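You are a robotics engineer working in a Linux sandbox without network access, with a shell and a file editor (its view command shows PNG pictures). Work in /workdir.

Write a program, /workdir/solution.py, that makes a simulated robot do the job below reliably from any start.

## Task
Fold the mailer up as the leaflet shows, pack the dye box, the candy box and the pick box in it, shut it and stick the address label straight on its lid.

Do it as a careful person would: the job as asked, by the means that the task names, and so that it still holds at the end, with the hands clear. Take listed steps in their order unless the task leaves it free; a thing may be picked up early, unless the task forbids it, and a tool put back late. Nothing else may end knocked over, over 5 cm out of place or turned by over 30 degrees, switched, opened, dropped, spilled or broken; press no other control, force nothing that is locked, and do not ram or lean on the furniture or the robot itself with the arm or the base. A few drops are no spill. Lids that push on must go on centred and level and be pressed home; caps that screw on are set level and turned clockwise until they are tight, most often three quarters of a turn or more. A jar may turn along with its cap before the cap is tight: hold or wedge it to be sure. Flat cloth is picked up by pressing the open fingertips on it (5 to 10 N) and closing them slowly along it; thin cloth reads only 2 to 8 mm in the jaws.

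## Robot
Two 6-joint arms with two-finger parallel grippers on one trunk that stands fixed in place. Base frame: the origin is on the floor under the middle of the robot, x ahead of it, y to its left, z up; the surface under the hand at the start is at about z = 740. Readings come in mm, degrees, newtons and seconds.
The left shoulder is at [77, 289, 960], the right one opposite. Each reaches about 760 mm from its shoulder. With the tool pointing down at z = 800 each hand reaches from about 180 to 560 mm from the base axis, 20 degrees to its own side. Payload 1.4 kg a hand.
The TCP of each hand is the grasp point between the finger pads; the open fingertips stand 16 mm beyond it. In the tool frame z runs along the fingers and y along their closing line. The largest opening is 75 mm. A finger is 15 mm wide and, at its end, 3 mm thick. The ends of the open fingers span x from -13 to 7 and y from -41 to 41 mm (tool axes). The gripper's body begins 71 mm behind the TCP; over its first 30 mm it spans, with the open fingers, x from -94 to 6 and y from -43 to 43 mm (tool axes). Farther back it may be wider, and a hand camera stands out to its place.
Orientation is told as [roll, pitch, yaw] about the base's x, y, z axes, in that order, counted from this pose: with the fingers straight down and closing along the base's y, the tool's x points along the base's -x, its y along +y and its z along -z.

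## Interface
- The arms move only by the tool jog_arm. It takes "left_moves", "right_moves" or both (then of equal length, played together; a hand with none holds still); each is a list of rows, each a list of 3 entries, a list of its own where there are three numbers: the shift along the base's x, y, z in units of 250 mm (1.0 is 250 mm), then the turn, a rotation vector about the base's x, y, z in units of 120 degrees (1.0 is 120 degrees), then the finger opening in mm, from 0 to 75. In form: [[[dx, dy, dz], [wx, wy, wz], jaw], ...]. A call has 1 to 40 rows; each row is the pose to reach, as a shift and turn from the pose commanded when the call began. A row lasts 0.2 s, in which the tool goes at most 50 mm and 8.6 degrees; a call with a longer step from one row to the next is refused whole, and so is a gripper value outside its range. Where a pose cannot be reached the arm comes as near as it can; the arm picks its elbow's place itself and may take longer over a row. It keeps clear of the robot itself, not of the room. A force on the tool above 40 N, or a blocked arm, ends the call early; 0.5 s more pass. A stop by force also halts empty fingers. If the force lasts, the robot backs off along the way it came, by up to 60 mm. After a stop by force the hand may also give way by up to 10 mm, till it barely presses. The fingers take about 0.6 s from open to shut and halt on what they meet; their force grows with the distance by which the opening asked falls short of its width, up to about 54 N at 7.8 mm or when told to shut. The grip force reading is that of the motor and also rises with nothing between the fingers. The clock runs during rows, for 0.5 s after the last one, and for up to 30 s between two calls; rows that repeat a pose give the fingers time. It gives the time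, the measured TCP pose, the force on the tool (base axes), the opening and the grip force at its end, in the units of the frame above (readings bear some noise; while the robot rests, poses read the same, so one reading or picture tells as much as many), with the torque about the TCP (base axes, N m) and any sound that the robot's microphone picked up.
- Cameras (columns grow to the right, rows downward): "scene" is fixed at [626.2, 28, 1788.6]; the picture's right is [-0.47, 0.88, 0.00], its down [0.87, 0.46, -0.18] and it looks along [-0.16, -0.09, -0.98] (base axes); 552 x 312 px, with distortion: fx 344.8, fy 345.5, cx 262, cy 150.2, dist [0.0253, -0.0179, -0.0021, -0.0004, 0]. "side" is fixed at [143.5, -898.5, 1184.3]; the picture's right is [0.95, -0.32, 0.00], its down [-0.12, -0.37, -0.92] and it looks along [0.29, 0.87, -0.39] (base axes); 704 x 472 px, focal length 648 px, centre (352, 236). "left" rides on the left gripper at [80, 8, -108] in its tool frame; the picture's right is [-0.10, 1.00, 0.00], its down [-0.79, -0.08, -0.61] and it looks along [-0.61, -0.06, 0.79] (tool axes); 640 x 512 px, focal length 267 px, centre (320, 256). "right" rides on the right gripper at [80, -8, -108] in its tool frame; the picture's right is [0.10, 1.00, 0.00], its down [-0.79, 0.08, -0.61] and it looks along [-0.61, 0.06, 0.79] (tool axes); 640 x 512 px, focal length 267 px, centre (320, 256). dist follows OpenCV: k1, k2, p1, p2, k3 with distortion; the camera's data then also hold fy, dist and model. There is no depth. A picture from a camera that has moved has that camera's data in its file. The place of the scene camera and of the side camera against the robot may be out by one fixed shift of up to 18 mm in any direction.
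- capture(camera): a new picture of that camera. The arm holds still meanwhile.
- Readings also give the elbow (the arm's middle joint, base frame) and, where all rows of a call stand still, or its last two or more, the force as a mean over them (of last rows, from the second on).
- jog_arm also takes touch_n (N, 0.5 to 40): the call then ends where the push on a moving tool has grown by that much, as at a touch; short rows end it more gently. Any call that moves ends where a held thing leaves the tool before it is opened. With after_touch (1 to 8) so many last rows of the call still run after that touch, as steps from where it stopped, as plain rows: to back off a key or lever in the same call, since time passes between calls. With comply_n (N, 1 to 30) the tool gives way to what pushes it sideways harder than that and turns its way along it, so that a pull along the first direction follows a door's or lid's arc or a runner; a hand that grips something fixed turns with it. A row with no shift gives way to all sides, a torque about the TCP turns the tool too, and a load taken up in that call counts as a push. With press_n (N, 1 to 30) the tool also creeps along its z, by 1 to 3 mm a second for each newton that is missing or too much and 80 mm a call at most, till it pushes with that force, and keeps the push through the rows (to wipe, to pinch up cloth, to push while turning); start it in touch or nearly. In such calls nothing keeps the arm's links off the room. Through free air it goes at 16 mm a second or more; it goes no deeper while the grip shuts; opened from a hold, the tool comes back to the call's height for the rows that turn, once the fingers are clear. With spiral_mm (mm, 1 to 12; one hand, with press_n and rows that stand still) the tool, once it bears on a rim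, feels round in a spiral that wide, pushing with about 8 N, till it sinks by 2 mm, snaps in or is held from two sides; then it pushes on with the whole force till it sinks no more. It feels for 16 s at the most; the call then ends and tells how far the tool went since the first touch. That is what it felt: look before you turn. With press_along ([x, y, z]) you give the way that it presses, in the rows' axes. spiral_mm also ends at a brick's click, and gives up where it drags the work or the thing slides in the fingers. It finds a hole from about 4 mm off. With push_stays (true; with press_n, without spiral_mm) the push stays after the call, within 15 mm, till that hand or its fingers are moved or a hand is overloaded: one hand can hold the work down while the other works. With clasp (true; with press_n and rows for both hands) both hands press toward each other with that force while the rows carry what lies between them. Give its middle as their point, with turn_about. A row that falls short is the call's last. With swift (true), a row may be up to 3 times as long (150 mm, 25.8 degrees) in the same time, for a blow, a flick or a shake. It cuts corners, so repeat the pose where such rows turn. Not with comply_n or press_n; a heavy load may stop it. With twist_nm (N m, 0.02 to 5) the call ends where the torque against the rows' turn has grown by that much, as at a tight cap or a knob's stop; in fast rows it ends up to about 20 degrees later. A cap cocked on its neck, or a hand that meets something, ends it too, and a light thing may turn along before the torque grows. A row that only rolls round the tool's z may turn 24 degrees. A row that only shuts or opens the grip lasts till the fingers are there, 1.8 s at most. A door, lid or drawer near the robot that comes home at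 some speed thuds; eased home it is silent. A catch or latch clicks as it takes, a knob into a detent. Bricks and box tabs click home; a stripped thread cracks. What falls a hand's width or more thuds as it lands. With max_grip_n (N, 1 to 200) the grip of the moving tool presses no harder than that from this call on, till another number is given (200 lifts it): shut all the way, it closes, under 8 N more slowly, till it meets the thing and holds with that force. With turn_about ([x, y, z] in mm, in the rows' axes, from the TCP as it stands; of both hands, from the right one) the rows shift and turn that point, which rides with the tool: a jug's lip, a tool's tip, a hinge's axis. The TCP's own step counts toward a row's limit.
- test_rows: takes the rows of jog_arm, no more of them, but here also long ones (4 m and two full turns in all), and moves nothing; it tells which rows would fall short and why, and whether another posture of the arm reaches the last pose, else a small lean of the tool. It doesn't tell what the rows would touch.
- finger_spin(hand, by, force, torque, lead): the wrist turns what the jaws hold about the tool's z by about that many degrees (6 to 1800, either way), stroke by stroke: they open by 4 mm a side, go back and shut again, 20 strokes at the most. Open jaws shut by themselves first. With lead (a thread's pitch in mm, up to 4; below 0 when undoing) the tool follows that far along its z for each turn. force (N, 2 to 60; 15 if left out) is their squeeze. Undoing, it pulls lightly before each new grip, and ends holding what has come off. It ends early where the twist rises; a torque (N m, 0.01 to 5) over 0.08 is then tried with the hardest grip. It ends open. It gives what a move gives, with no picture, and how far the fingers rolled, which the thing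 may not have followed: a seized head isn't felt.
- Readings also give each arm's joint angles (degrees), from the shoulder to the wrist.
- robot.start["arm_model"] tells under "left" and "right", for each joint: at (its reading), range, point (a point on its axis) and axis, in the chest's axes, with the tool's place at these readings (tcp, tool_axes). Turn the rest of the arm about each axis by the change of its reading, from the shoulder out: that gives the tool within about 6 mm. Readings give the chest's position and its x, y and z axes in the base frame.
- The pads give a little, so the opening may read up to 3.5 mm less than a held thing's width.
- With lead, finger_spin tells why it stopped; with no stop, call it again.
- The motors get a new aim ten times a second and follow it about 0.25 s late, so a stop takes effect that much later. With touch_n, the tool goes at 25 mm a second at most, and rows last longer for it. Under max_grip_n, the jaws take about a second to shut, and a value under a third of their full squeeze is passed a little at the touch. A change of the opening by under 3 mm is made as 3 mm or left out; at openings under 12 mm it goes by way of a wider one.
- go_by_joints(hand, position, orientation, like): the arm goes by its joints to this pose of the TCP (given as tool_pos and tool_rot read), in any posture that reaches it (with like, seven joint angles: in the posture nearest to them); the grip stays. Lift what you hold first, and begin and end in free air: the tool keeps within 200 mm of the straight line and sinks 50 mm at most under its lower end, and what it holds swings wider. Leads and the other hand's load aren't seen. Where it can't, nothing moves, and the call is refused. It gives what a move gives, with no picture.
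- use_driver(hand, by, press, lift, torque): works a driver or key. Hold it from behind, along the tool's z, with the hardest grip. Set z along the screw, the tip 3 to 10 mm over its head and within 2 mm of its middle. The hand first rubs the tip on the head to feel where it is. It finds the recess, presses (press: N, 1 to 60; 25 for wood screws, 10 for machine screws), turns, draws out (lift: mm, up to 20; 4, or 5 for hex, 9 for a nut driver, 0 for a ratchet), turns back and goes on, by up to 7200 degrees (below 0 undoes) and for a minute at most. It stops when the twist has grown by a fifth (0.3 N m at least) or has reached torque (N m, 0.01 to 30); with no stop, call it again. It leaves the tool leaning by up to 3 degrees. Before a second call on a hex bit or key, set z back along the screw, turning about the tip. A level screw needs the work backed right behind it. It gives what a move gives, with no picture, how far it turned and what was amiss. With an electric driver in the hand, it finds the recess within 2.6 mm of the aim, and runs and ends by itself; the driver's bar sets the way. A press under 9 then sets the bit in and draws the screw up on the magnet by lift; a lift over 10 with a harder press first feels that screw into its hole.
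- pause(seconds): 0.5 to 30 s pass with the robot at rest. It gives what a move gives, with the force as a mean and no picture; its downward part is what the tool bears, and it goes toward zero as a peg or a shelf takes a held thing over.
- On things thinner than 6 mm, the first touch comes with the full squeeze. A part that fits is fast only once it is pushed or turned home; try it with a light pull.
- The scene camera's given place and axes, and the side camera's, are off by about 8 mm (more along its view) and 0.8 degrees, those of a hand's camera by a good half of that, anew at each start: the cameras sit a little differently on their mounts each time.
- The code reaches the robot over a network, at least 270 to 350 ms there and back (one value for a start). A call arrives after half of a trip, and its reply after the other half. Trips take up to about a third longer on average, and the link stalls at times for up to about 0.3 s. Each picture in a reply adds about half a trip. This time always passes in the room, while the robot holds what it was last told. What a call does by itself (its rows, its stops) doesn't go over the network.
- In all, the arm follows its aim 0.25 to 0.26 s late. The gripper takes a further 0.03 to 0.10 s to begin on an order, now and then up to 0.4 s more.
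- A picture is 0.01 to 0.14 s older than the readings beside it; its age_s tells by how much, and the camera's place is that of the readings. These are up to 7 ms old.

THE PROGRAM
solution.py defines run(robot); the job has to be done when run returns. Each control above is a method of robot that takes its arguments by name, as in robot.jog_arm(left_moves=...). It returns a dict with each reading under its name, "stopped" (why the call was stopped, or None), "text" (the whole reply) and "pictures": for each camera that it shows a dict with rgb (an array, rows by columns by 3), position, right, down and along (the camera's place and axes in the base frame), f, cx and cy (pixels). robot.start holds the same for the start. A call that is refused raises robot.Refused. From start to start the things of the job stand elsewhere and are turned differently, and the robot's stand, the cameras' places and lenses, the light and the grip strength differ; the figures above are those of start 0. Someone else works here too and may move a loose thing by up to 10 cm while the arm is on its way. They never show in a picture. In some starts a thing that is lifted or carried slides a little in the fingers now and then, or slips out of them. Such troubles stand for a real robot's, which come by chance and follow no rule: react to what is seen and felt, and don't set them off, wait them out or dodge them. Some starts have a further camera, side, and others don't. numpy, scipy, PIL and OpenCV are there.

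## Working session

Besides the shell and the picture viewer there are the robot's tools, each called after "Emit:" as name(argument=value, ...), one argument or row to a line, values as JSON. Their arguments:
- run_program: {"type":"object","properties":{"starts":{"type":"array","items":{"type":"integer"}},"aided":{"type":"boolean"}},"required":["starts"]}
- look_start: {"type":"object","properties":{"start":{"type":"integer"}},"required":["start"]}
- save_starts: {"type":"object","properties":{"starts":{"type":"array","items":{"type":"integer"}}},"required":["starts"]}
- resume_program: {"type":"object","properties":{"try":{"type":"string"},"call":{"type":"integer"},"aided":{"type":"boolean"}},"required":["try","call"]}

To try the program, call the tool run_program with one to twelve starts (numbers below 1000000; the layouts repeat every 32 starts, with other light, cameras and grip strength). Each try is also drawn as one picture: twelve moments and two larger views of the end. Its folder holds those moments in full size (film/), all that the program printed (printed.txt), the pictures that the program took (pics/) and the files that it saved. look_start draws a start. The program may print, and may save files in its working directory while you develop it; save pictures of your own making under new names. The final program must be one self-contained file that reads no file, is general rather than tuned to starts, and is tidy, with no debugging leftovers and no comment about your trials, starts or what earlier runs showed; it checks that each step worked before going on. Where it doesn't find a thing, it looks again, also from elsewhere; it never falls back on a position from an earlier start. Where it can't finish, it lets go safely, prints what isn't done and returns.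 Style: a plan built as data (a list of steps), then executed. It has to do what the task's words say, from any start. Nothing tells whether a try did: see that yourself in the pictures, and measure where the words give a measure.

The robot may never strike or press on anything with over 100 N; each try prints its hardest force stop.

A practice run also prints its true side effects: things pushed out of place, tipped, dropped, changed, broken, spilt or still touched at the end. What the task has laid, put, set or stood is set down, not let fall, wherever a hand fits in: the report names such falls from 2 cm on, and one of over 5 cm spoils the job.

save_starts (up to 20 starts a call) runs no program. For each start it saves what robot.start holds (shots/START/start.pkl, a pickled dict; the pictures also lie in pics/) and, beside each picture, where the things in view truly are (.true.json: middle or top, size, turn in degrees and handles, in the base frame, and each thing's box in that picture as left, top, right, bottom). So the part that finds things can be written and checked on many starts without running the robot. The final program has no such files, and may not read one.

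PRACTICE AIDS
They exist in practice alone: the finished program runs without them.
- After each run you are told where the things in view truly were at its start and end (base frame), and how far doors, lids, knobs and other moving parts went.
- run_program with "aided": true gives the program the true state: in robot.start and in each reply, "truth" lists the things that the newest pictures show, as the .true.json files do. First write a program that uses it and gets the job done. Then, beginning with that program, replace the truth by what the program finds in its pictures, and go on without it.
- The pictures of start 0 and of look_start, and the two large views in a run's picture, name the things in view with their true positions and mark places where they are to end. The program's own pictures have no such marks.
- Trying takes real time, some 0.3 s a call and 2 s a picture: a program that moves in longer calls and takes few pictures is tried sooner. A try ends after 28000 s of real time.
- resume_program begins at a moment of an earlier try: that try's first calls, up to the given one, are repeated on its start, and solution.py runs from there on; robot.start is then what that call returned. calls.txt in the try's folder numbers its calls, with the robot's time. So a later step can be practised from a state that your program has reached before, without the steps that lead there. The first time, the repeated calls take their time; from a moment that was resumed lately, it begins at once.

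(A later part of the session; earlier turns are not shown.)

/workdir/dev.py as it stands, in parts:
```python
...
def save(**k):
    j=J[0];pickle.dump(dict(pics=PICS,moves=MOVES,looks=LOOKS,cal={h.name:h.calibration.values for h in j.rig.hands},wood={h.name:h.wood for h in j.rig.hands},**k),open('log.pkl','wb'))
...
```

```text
truly, at the end (base frame, mm): mailer middle [400.0, -64.0, 741.0], turned -95.0 degrees; dye box middle [400.0, -61.0, 751.0], turned 176.0 degrees; mailer inside top [404.0, -64.0, 743.0], turned -95.0 degrees; candy box middle [397.0, -64.0, 767.0], turned 176.0 degrees; pick box middle [396.0, -64.0, 782.0], turned -5.0 degrees; address label middle [393.0, -67.0, 811.0], turned -94.0 degrees; fresh egg middle [318.0, 356.0, 772.0], turned -90.0 degrees; fresh egg middle [390.0, 356.0, 772.0], turned -90.0 degrees; fresh egg middle [318.0, 418.0, 772.0], turned -90.0 degrees; fresh egg middle [390.0, 418.0, 772.0], turned -90.0 degrees; pulp tray middle [354.0, 418.0, 749.0], turned -90.0 degrees; fresh egg middle [318.0, 480.0, 772.0], turned -90.0 degrees; fresh egg middle [390.0, 480.0, 772.0], turned -90.0 degrees; mailer right wall top middle [391.0, -164.0, 812.0], turned to 81.3 degrees (shut 90.0, open 0.0); mailer right outer wall middle [391.0, -167.0, 777.0], turned to 89.7 degrees (shut 90.0, open 0.0); mailer right front ear middle [358.0, -161.0, 775.0], turned to 89.5 degrees (shut 90.0, open 0.0)
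truly, parts that move: mailer left front ear turns from 90 (shut) to 0 (open) degrees: -0 at the start, -43.1 to 157.5 on the way, 89.5 at the end; mailer front wall turns from 90 (shut) to 0 (open) degrees: 0 at the start, 0 to 152 on the way, 89.3 at the end; mailer right wall top turns from 90 (shut) to 0 (open) degrees: 0 at the start, -0.8 to 97.9 on the way, 81.3 at the end; mailer right outer wall turns from 90 (shut) to 0 (open) degrees: -0 at the start, -0.5 to 90.1 on the way, 89.7 at the end; mailer right inner wall turns from 90 (shut) to 0 (open) degrees: 0 at the start, 0 to 111.1 on the way, 98 at the end; mailer right back ear turns from 90 (shut) to 0 (open) degrees: 0 at the start, 0 to 157.7 on the way, 89.5 at the end; mailer left outer wall turns from 90 (shut) to 0 (open) degrees: -0 at the start, -0.4 to 90 on the way, 89.7 at the end; mailer right front ear turns from 90 (shut) to 0 (open) degrees: -0 at the start, -43.1 to 157.7 on the way, 89.5 at the end

start 348: the program ran to its end; ended at 1467 s after 691 calls; force stops 0; side effects: none; picture: runs/147_start348/film.png
truly, at the start (base frame, mm): mailer middle [398.0, -48.0, 741.0], turned -91.0 degrees; dye box middle [297.0, 176.0, 748.0], turned -103.0 degrees; mailer inside top [402.0, -48.0, 743.0], turned -91.0 degrees; candy box middle [419.0, 259.0, 748.0], turned -114.0 degrees; pick box middle [312.0, -389.0, 748.0], turned 175.0 degrees; address label middle [557.0, -285.0, 815.0], turned -121.0 degrees; mailer left front ear middle [308.0, 79.0, 741.0], turned to -0.0 degrees (shut 90.0, open 0.0); mailer right front ear middle [303.0, -173.0, 741.0], turned to -0.0 degrees (shut 90.0, open 0.0); mailer right outer wall middle [396.0, -187.0, 741.0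], turned to -0.0 degrees (shut 90.0, open 0.0); mailer right wall top middle [395.0, -225.0, 741.0], turned to 0.0 degrees (shut 90.0, open 0.0); mailer right inner wall middle [395.0, -263.0, 741.0], turned to 0.0 degrees (shut 90.0, open 0.0); mailer front wall middle [304.0, -47.0, 741.0], turned to 0.0 degrees (shut 90.0, open 0.0); mailer left outer wall middle [400.0, 90.0, 741.0], turned to -0.0 degrees (shut 90.0, open 0.0); mailer left wall top middle [401.0, 128.0, 741.0], turned to 0.0 degrees (shut 90.0, open 0.0); mailer right back ear middle [489.0, -176.0, 741.0], turned to 0.0 degrees (shut 90.0, open 0.0); mailer left inner wall middle [402.0, 166.0, 741.0], turned to 0.0 degrees (shut 90.0, open 0.0)
truly, at the end (base frame, mm): mailer middle [404.0, -63.0, 741.0], turned -95.0 degrees; dye box middle [402.0, -64.0, 751.0], turned -4.0 degrees; mailer inside top [408.0, -64.0, 743.0], turned -95.0 degrees; candy box middle [406.0, -64.0, 767.0], turned 176.0 degrees; pick box middle [411.0, -65.0, 782.0], turned -7.0 degrees; address label middle [400.0, -65.0, 811.0], turned -94.0 degrees; fresh egg middle [318.0, 356.0, 772.0], turned -90.0 degrees; fresh egg middle [390.0, 356.0, 772.0], turned -90.0 degrees; fresh egg middle [318.0, 418.0, 772.0], turned -90.0 degrees; fresh egg middle [390.0, 418.0, 772.0], turned -90.0 degrees; pulp tray middle [354.0, 418.0, 749.0], turned -90.0 degrees; fresh egg middle [318.0, 480.0, 772.0], turned -90.0 degrees; fresh egg middle [390.0, 480.0, 772.0], turned -90.0 degrees; mailer right wall top middle [396.0, -163.0, 812.0], turned to 81.1 degrees (shut 90.0, open 0.0); mailer right front ear middle [363.0, -160.0, 775.0], turned to 89.5 degrees (shut 90.0, open 0.0); mailer right outer wall middle [396.0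, -166.0, 777.0], turned to 89.7 degrees (shut 90.0, open 0.0)
truly, parts that move: mailer left front ear turns from 90 (shut) to 0 (open) degrees: -0 at the start, -45.3 to 157.3 on the way, 89.5 at the end; mailer right front ear turns from 90 (shut) to 0 (open) degrees: -0 at the start, -45.3 to 157.5 on the way, 89.5 at the end; mailer right outer wall turns from 90 (shut) to 0 (open) degrees: -0 at the start, -0.1 to 90.3 on the way, 89.7 at the end; mailer right wall top turns from 90 (shut) to 0 (open) degrees: 0 at the start, -1.5 to 95.4 on the way, 81.1 at the end; mailer right inner wall turns from 90 (shut) to 0 (open) degrees: 0 at the start, 0 to 110.4 on the way, 98.3 at the end; mailer front wall turns from 90 (shut) to 0 (open) degrees: 0 at the start, 0 to 152.5 on the way, 89.3 at the end; mailer left outer wall turns from 90 (shut) to 0 (open) degrees: -0 at the start, -1.1 to 90 on the way, 89.7 at the end; mailer left wall top turns from 90 (shut) to 0 (open) degrees: 0 at the start, -1.3 to 98.5 on the way, 82.6 at the end

start 349: the program ran to its end; ended at 1100 s after 536 calls; force stops 8, the hardest at 56 N; side effects: none; picture: runs/147_start349/film.png
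truly, at the start (base frame, mm): mailer middle [331.0, -44.0, 741.0], turned -89.0 degrees; dye box middle [292.0, 270.0, 748.0], turned -143.0 degrees; mailer inside top [335.0, -44.0, 743.0], turned -89.0 degrees; candy box middle [452.0, 290.0, 748.0], turned 154.0 degrees; pick box middle [266.0, -345.0, 748.0], turned 47.0 degrees; address label middle [457.0, -257.0, 815.0], turned -96.0 degrees; mailer left outer wall middle [327.0, 94.0, 741.0], turned to -0.0 degrees (shut 90.0, open 0.0); mailer right outer wall middle [334.0, -183.0, 741.0], turned to -0.0 degrees (shut 90.0, open 0.0); mailer right wall top middle [335.0, -221.0, 741.0], turned to 0.0 degrees (shut 90.0, open 0.0); mailer left wall top middle [326.0, 133.0, 741.0], turned to 0.0 degrees (shut 90.0, open 0.0); mailer right back ear middle [427.0, -168.0, 741.0], turned to 0.0 degrees (shut 90.0, open 0.0); mailer right inner wall middle [336.0, -259.0, 741.0], turned to 0.0 degrees (shut 90.0, open 0.0); mailer left front ear middle [235.0, 80.0, 741.0], turned to -0.0 degrees (shut 90.0, open 0.0); mailer left back ear middle [420.0, 85.0, 741.0], turned to 0.0 degrees (shut 90.0, open 0.0); mailer left inner wall middle [325.0, 170.0, 741.0], turned to 0.0 degrees (shut 90.0, open 0.0); mailer right front ear middle [241.0, -173.0, 741.0], turned to -0.0 degrees (shut 90.0, open 0.0)
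truly, at the end (base frame, mm): mailer middle [401.0, 12.0, 741.0], turned -92.0 degrees; dye box middle [564.0, 329.0, 748.0], turned 90.0 degrees; mailer inside top [405.0, 12.0, 743.0], turned -92.0 degrees; candy box middle [476.0, 312.0, 748.0], turned 88.0 degrees; pick box middle [351.0, -348.0, 748.0], turned -90.0 degrees; address label middle [458.0, -256.0, 815.0], turned -96.0 degrees; fresh egg middle [290.0, 406.0, 772.0], turned -90.0 degrees; fresh egg middle [290.0, 468.0, 772.0], turned -90.0 degrees; fresh egg middle [218.0, 406.0, 772.0], turned -90.0 degrees; mailer left inner wall middle [408.0, 225.0, 753.0], turned to 17.6 degrees (shut 90.0, open 0.0); cooker lid middle [437.0, 478.0, 778.0], turned -88.0 degrees; fresh egg middle [218.0, 468.0, 772.0], turned -90.0 degrees; label feeder middle [493.0, -260.0, 777.0], turned -96.0 degrees; pulp tray middle [254.0, 468.0, 749.0], turned -90.0 degrees; fresh egg middle [290.0, 530.0, 772.0], turned -90.0 degrees; mailer right wall top middle [395.0, -135.0, 799.0], turned to 39.5 degrees (shut 90.0, open 0.0)
truly, parts that move: mailer left outer wall turns from 90 (shut) to 0 (open) degrees: -0 at the start, -1.2 to 2.3 on the way, 0.4 at the end; mailer right outer wall turns from 90 (shut) to 0 (open) degrees: -0 at the start, -0.9 to 90.2 on the way, 50.6 at the end; mailer right wall top turns from 90 (shut) to 0 (open) degrees: 0 at the start, -1.1 to 70 on the way, 39.5 at the end; mailer left wall top turns from 90 (shut) to 0 (open) degrees: 0 at the start, -1.4 to 3.5 on the way, 0.7 at the end; mailer right back ear turns from 90 (shut) to 0 (open) degrees: 0 at the start, 0 to 158.7 on the way, 87.3 at the end; mailer right inner wall turns from 90 (shut) to 0 (open) degrees: 0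 at the start, 0 to 115 on the way, 67.8 at the end; mailer left front ear turns from 90 (shut) to 0 (open) degrees: -0 at the start, -44.3 to 157.2 on the way, 87.2 at the end; mailer left back ear turns from 90 (shut) to 0 (open) degrees: 0 at the start, 0 to 156.9 on the way, 86.2 at the end
While rolling the right wall: its tabs do not click
While rolling the right wall: the right hand was stopped: stopped in row 2 (right hand): the force on the tool passed its limit at 56 N (the readings are from after the stop); the commanded pose is now the measured one
While rolling the right wall: the right hand was stopped: stopped in row 3 (right hand): the force on the tool passed its limit at 55 N (the readings are from after the stop); the commanded pose is now the measured one
While rolling the right wall: the right hand was stopped: stopped in row 3 (right hand): the force on the tool passed its limit at 50 N (the readings are from after the stop); the commanded pose is now the measured one
Could not roll the right wall: the right wall does not click home
While rolling the right wall: the right hand was stopped: stopped in row 3 (right hand): the force on the tool passed its limit at 48 N (the readings are from after the stop); the commanded pose is now the measured one
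Could not roll the right wall: the left hand was stopped: stopped in row 4 (left hand): the force on the tool passed its limit at 42 N (the readings are from after the stop); the commanded pose is now the measured one
While rolling the right wall: the right hand was stopped: stopped in row 3 (right hand): the force on the tool passed its limit at 48 N (the readings are from after the stop); the commanded pose is now the measured one
While rolling the right wall: the right hand was stopped: stopped in row 3 (right hand): the force on the tool passed its limit at 50 N (the readings are from after the stop); the commanded pose is now the measured one
Could not roll the right wall: the left hand was stopped: stopped in row 4 (left hand): the force on the tool passed its limit at 41 N (the readings are from after the stop); the commanded pose is now the measured one
Not done: roll the right wall, roll the left wall, pack the dye box, pack the candy box, pack the pick box, fold the right wing, fold the left wing, fold the tuck flap, shut the lid, take the label, stick the label on, press the label down

start 351: the program ran to its end; ended at 1484 s after 694 calls; force stops 0; side effects: none; picture: runs/147_start351/film.png
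truly, at the start (base frame, mm): mailer middle [339.0, -15.0, 741.0], turned -75.0 degrees; dye box middle [251.0, 311.0, 748.0], turned -152.0 degrees; mailer inside top [343.0, -14.0, 743.0], turned -75.0 degrees; candy box middle [364.0, 309.0, 748.0], turned 137.0 degrees; pick box middle [271.0, -282.0, 748.0], turned 162.0 degrees; address label middle [481.0, -283.0, 815.0], turned -83.0 degrees; mailer left inner wall middle [284.0, 192.0, 741.0], turned to 0.0 degrees (shut 90.0, open 0.0); mailer left wall top middle [294.0, 156.0, 741.0], turned to 0.0 degrees (shut 90.0, open 0.0); mailer left back ear middle [396.0, 131.0, 741.0], turned to 0.0 degrees (shut 90.0, open 0.0); mailer left outer wall middle [303.0, 119.0, 741.0], turned to -0.0 degrees (shut 90.0, open 0.0); mailer right front ear middle [282.0, -161.0, 741.0], turned to -0.0 degrees (shut 90.0, open 0.0); mailer right outer wall middle [374.0, -149.0, 741.0], turned to -0.0 degrees (shut 90.0, open 0.0); mailer right wall top middle [384.0, -186.0, 741.0], turned to 0.0 degrees (shut 90.0, open 0.0); mailer left lid wing middle [489.0, 147.0, 741.0], turned to 0.0 degrees (shut 90.0, open 0.0); mailer front wall middle [248.0, -39.0, 741.0], turned to 0.0 degrees (shut 90.0, open 0.0); mailer right inner wall middle [394.0, -223.0, 741.0], turned to 0.0 degrees (shut 90.0, open 0.0)
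truly, at the end (base frame, mm): mailer middle [387.0, -60.0, 741.0], turned -104.0 degrees; dye box middle [386.0, -58.0, 751.0], turned -11.0 degrees; mailer inside top [391.0, -61.0, 743.0], turned -104.0 degrees; candy box middle [385.0, -61.0, 767.0], turned -13.0 degrees; pick box middle [383.0, -63.0, 782.0], turned 164.0 degrees; address label middle [386.0, -62.0, 811.0], turned -103.0 degrees; fresh egg middle [340.0, 406.0, 772.0], turned -90.0 degrees; fresh egg middle [268.0, 406.0, 772.0], turned -90.0 degrees; fresh egg middle [340.0, 468.0, 772.0], turned -90.0 degrees; fresh egg middle [268.0, 468.0, 772.0], turned -90.0 degrees; mailer right wall top middle [363.0, -157.0, 812.0], turned to 81.6 degrees (shut 90.0, open 0.0); pulp tray middle [304.0, 468.0, 749.0], turned -90.0 degrees; mailer right outer wall middle [362.0, -160.0, 777.0], turned to 89.7 degrees (shut 90.0, open 0.0); mailer right back ear middle [394.0, -165.0, 775.0], turned to 89.5 degrees (shut 90.0, open 0.0); mailer right lid wing middle [366.0, -150.0, 783.0], turned to 89.2 degrees (shut 90.0, open 0.0); mailer right inner wall middle [364.0, -153.0, 778.0], turned to 97.7 degrees (shut 90.0, open 0.0)
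truly, parts that move: mailer left inner wall turns from 90 (shut) to 0 (open) degrees: 0 at the start, 0 to 108 on the way, 97 at the end; mailer left wall top turns from 90 (shut) to 0 (open) degrees: 0 at the start, -0.9 to 98.1 on the way, 82.4 at the end; mailer left back ear turns from 90 (shut) to 0 (open) degrees: 0 at the start, 0 to 158.1 on the way, 89.5 at the end; mailer left outer wall turns from 90 (shut) to 0 (open) degrees: -0 at the start, -0.7 to 90.2 on the way, 89.7 at the end; mailer right front ear turns from 90 (shut) to 0 (open) degrees: -0 at the start, -44.1 to 158.4 on the way, 89.5 at the end; mailer right outer wall turns from 90 (shut) to 0 (open) degrees: -0 at the start, -0.7 to 90.3 on the way, 89.7 at the end; mailer right wall top turns from 90 (shut) to 0 (open) degrees: 0 at the start, -1.6 to 95.3 on the way, 81.6 at the end; mailer left lid wing turns from 90 (shut) to 0 (open) degrees: 0 at the start, 0 to 157.3 on the way, 89.2 at the end

start 354: the program ran to its end; ended at 1506 s after 703 calls; force stops 0; side effects: none; picture: runs/147_start354/film.png
truly, at the start (base frame, mm): mailer middle [328.0, -88.0, 741.0], turned -100.0 degrees; dye box middle [214.0, 207.0, 748.0], turned -166.0 degrees; mailer inside top [332.0, -88.0, 743.0], turned -100.0 degrees; candy box middle [497.0, 121.0, 748.0], turned -159.0 degrees; pick box middle [346.0, -429.0, 748.0], turned 7.0 degrees; address label middle [457.0, -404.0, 815.0], turned -84.0 degrees; mailer left front ear middle [259.0, 53.0, 741.0], turned to -0.0 degrees (shut 90.0, open 0.0); mailer left outer wall middle [353.0, 49.0, 741.0], turned to -0.0 degrees (shut 90.0, open 0.0); mailer left wall top middle [360.0, 86.0, 741.0], turned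 to 0.0 degrees (shut 90.0, open 0.0); mailer front wall middle [235.0, -71.0, 741.0], turned to 0.0 degrees (shut 90.0, open 0.0); mailer right inner wall middle [289.0, -299.0, 741.0], turned to 0.0 degrees (shut 90.0, open 0.0); mailer right wall top middle [296.0, -262.0, 741.0], turned to 0.0 degrees (shut 90.0, open 0.0); mailer left inner wall middle [366.0, 123.0, 741.0], turned to 0.0 degrees (shut 90.0, open 0.0); mailer right outer wall middle [303.0, -224.0, 741.0], turned to -0.0 degrees (shut 90.0, open 0.0); mailer right back ear middle [396.0, -229.0, 741.0], turned to 0.0 degrees (shut 90.0, open 0.0); mailer left back ear middle [442.0, 20.0, 741.0], turned to 0.0 degrees (shut 90.0, open 0.0)
truly, at the end (base frame, mm): mailer middle [366.0, -51.0, 741.0], turned -105.0 degrees; mailer inside top [370.0, -52.0, 743.0], turned -105.0 degrees; candy box middle [364.0, -53.0, 767.0], turned -15.0 degrees; pick box middle [364.0, -52.0, 782.0], turned -15.0 degrees; address label middle [361.0, -51.0, 811.0], turned -105.0 degrees; fresh egg middle [290.0, 368.0, 772.0], turned -90.0 degrees; fresh egg middle [290.0, 306.0, 772.0], turned -90.0 degrees; fresh egg middle [290.0, 430.0, 772.0], turned -90.0 degrees; fresh egg middle [218.0, 368.0, 772.0], turned -90.0 degrees; fresh egg middle [218.0, 306.0, 772.0], turned -90.0 degrees; pulp tray middle [254.0, 368.0, 749.0], turned -90.0 degrees; cooker lid middle [438.0, 386.0, 778.0], turned -89.0 degrees; fresh egg middle [218.0, 430.0, 772.0], turned -90.0 degrees; water beaker middle [332.0, 488.0, 773.0], turned -90.0 degrees; mailer right wall top middle [340.0, -148.0, 812.0], turned to 80.3 degrees (shut 90.0, open 0.0); label feeder middle [492.0, -401.0, 777.0], turned -84.0 degrees
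truly, parts that move: mailer left front ear turns from 90 (shut) to 0 (open) degrees: -0 at the start, -44.6 to 157.2 on the way, 89.5 at the end; mailer left outer wall turns from 90 (shut) to 0 (open) degrees: -0 at the start, -0.8 to 90.3 on the way, 89.6 at the end; mailer left wall top turns from 90 (shut) to 0 (open) degrees: 0 at the start, -0.7 to 97.9 on the way, 84.1 at the end; mailer front wall turns from 90 (shut) to 0 (open) degrees: 0 at the start, 0 to 152.4 on the way, 89.3 at the end; mailer right inner wall turns from 90 (shut) to 0 (open) degrees: 0 at the start, 0 to 110.8 on the way, 99.1 at the end; mailer right wall top turns from 90 (shut) to 0 (open) degrees: 0 at the start, -0.3 to 97.7 on the way, 80.3 at the end; mailer left inner wall turns from 90 (shut) to 0 (open) degrees: 0 at the start, -0.1 to 111 on the way, 95.3 at the end; mailer right outer wall turns from 90 (shut) to 0 (open) degrees: -0 at the start, -1.5 to 90.3 on the way, 89.7 at the end
Could not crease the front wall: the front wall stays flat
```

```bash
cd /workdir; cmp solution.py job.py && echo same; wc -l solution.py; ls runs | tail -12; grep -nE "open\(|pickle|truth|imwrite|start [0-9]" solution.py | head
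```

```text
same
2627 solution.py
146_start159
146_start189
147_start334
147_start337
147_start340
147_start343
147_start344
147_start346
147_start348
147_start349
147_start351
147_start354
```

View /workdir/runs/147_start344/film.png

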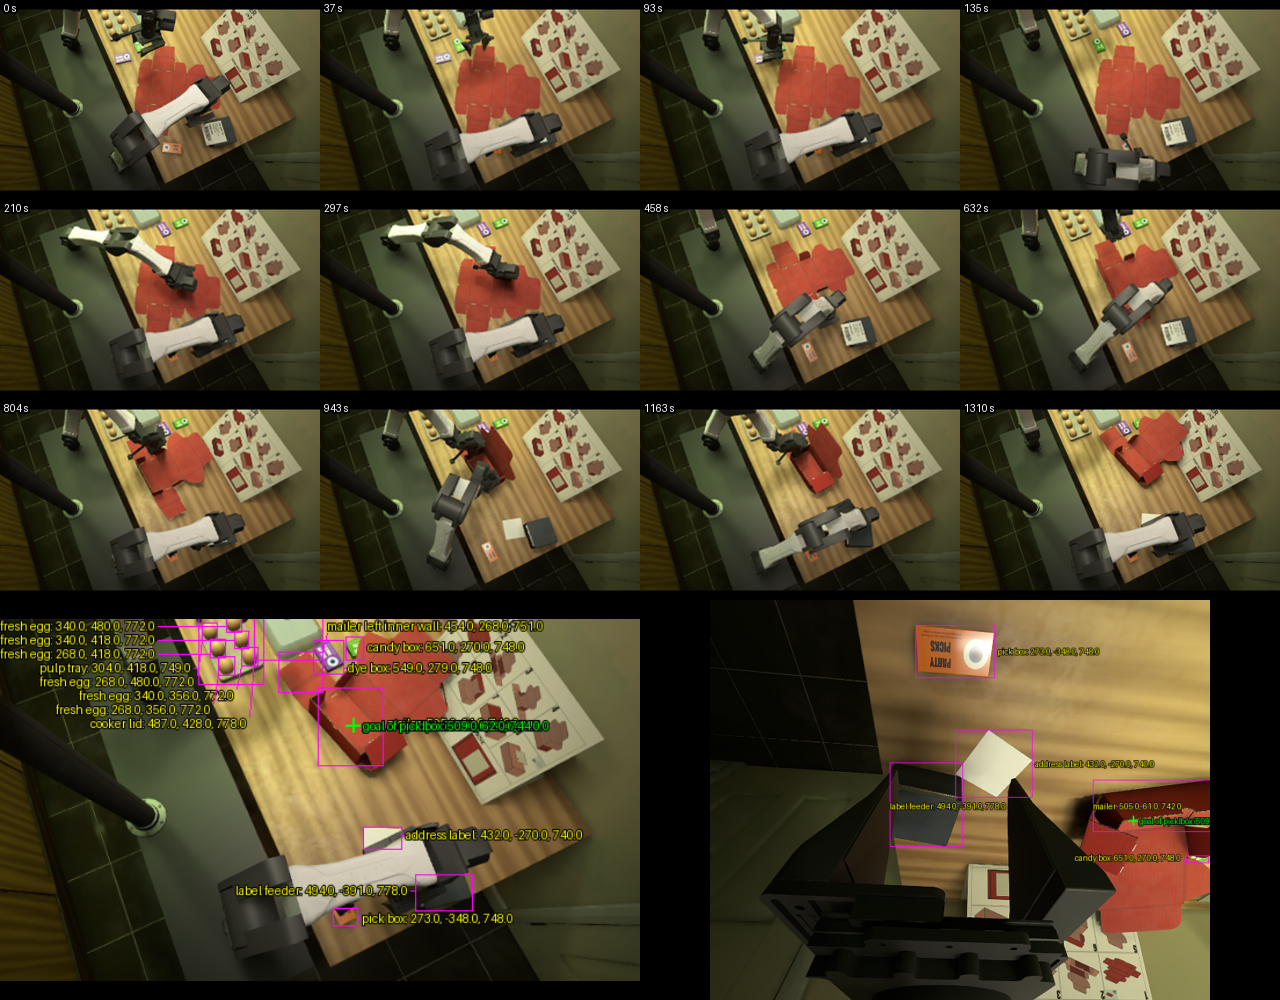

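View /workdir/runs/147_start349/film.png

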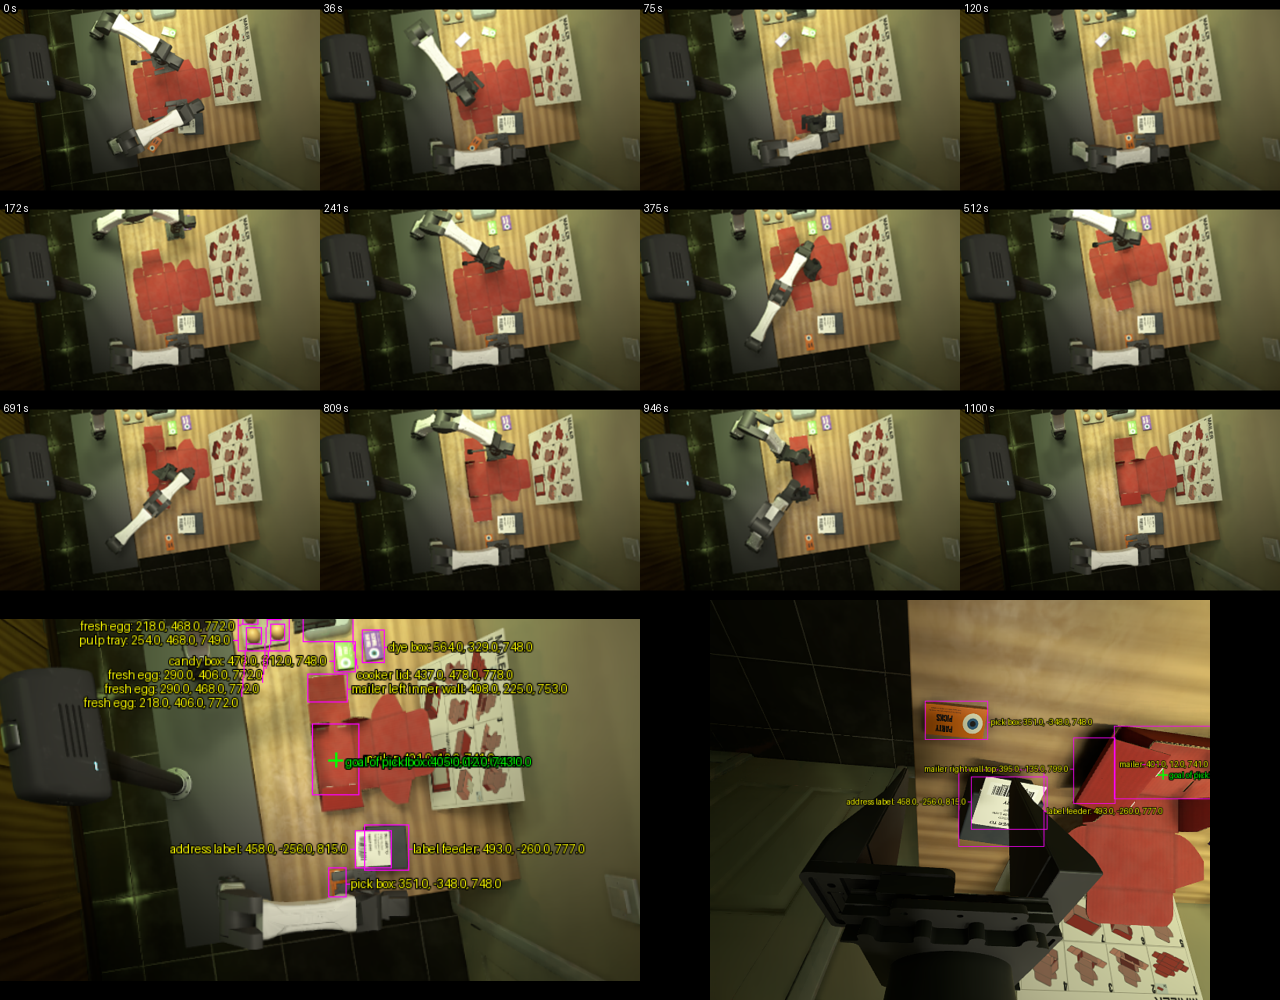

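View /workdir/runs/147_start354/film.png

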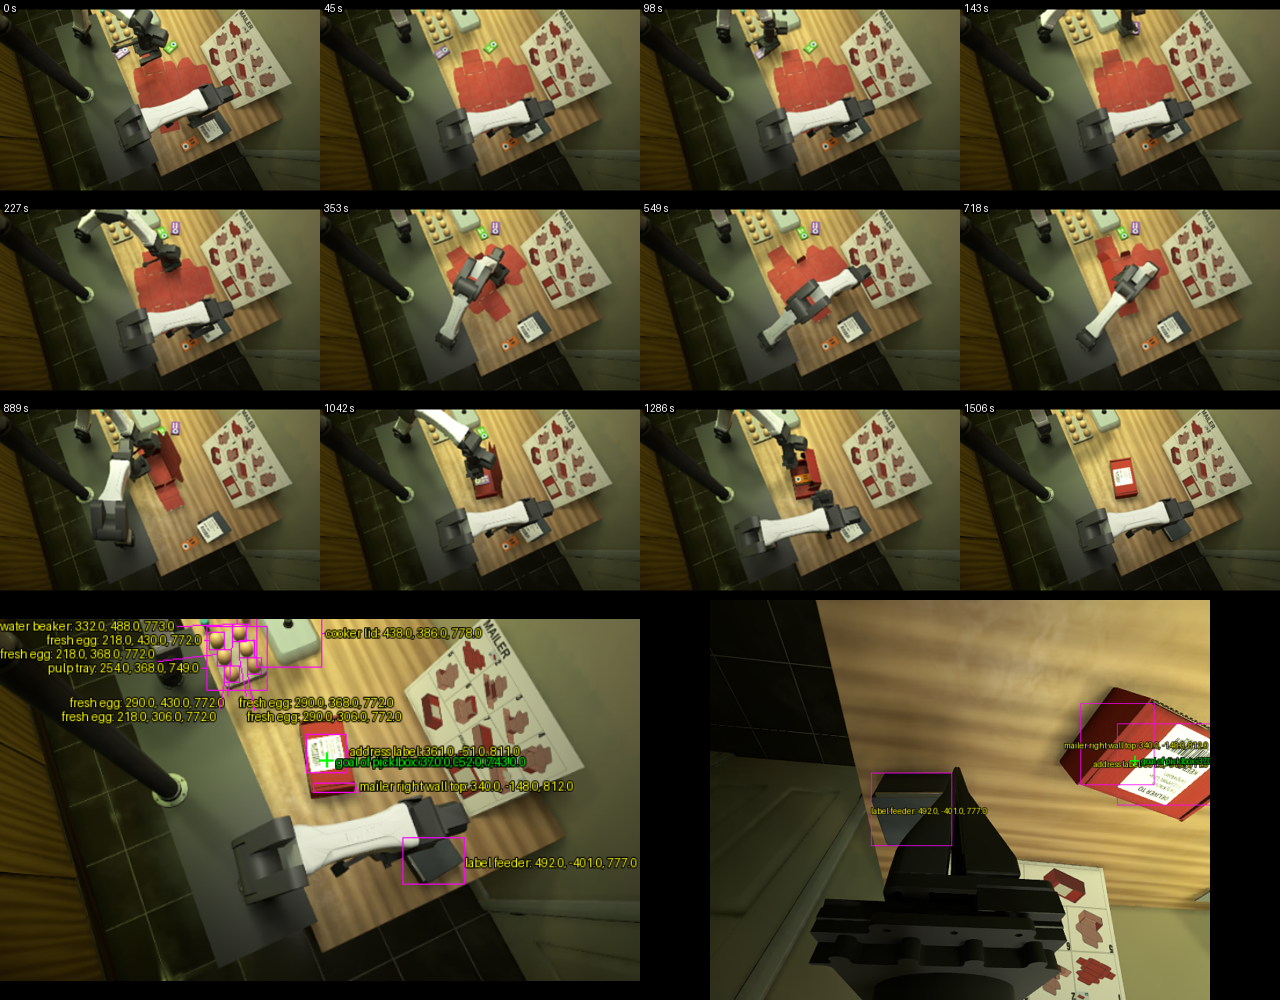

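```bash
cd /workdir; for d in runs/147_* runs/146_* runs/145_* runs/144_*; do [ -d $d ] && echo "$d $(find $d -type f -printf '%TH:%TM\n' | sort | sed -n '1p;$p' | tr '\n' ' ') calls $(wc -l < $d/calls.txt)"; done; stat -c '%y %n' solution.py; nproc; uptime; ls runs | sed 's/.*start//' | sort -n | uniq | tail -30 | tr '\n' ' '
python3 - <<'E'
from PIL import Image, ImageDraw
ss=[334,337,340,343,346,348,351]
W=Image.new('RGB',(1280*2*3//4,400*4*3//4))
for i,s in enumerate(ss):
    im=Image.open(f'/workdir/runs/147_start{s}/film.png').convert('RGB')
    im=im.crop((0,im.height-400,1280,im.height)).resize((960,300))
    ImageDraw.Draw(im).text((4,2),str(s),fill='white')
    W.paste(im,((i%2)*960,(i//2)*300))
W.save('/workdir/ends147.png')
E
```

```text
runs/147_start334 00:00 18:30  calls 714
runs/147_start337 00:00 18:30  calls 680
runs/147_start340 00:00 18:29  calls 677
runs/147_start343 00:00 18:33  calls 736
runs/147_start344 00:00 18:56  calls 636
runs/147_start346 00:00 18:30  calls 673
runs/147_start348 00:00 18:30  calls 691
runs/147_start349 00:00 18:49  calls 536
runs/147_start351 00:00 18:29  calls 694
runs/147_start354 00:00 18:37  calls 703
runs/146_start154 00:00 18:11  calls 698
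runs/146_start157 00:00 18:11  calls 694
runs/146_start159 00:00 18:21  calls 923
runs/146_start189 00:00 17:55  calls 468
runs/145_start317 00:00 17:28  calls 75
runs/144_start317 00:00 17:26  calls 62
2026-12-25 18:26:58.288318612 +0000 solution.py
2
 18:59:31 up 22:56,  0 users,  load average: 0.03, 0.26, 0.40
256 257 258 260 275 280 285 287 300 301 303 304 306 307 309 310 313 315 317 318 334 337 340 343 344 346 348 349 351 354 
```

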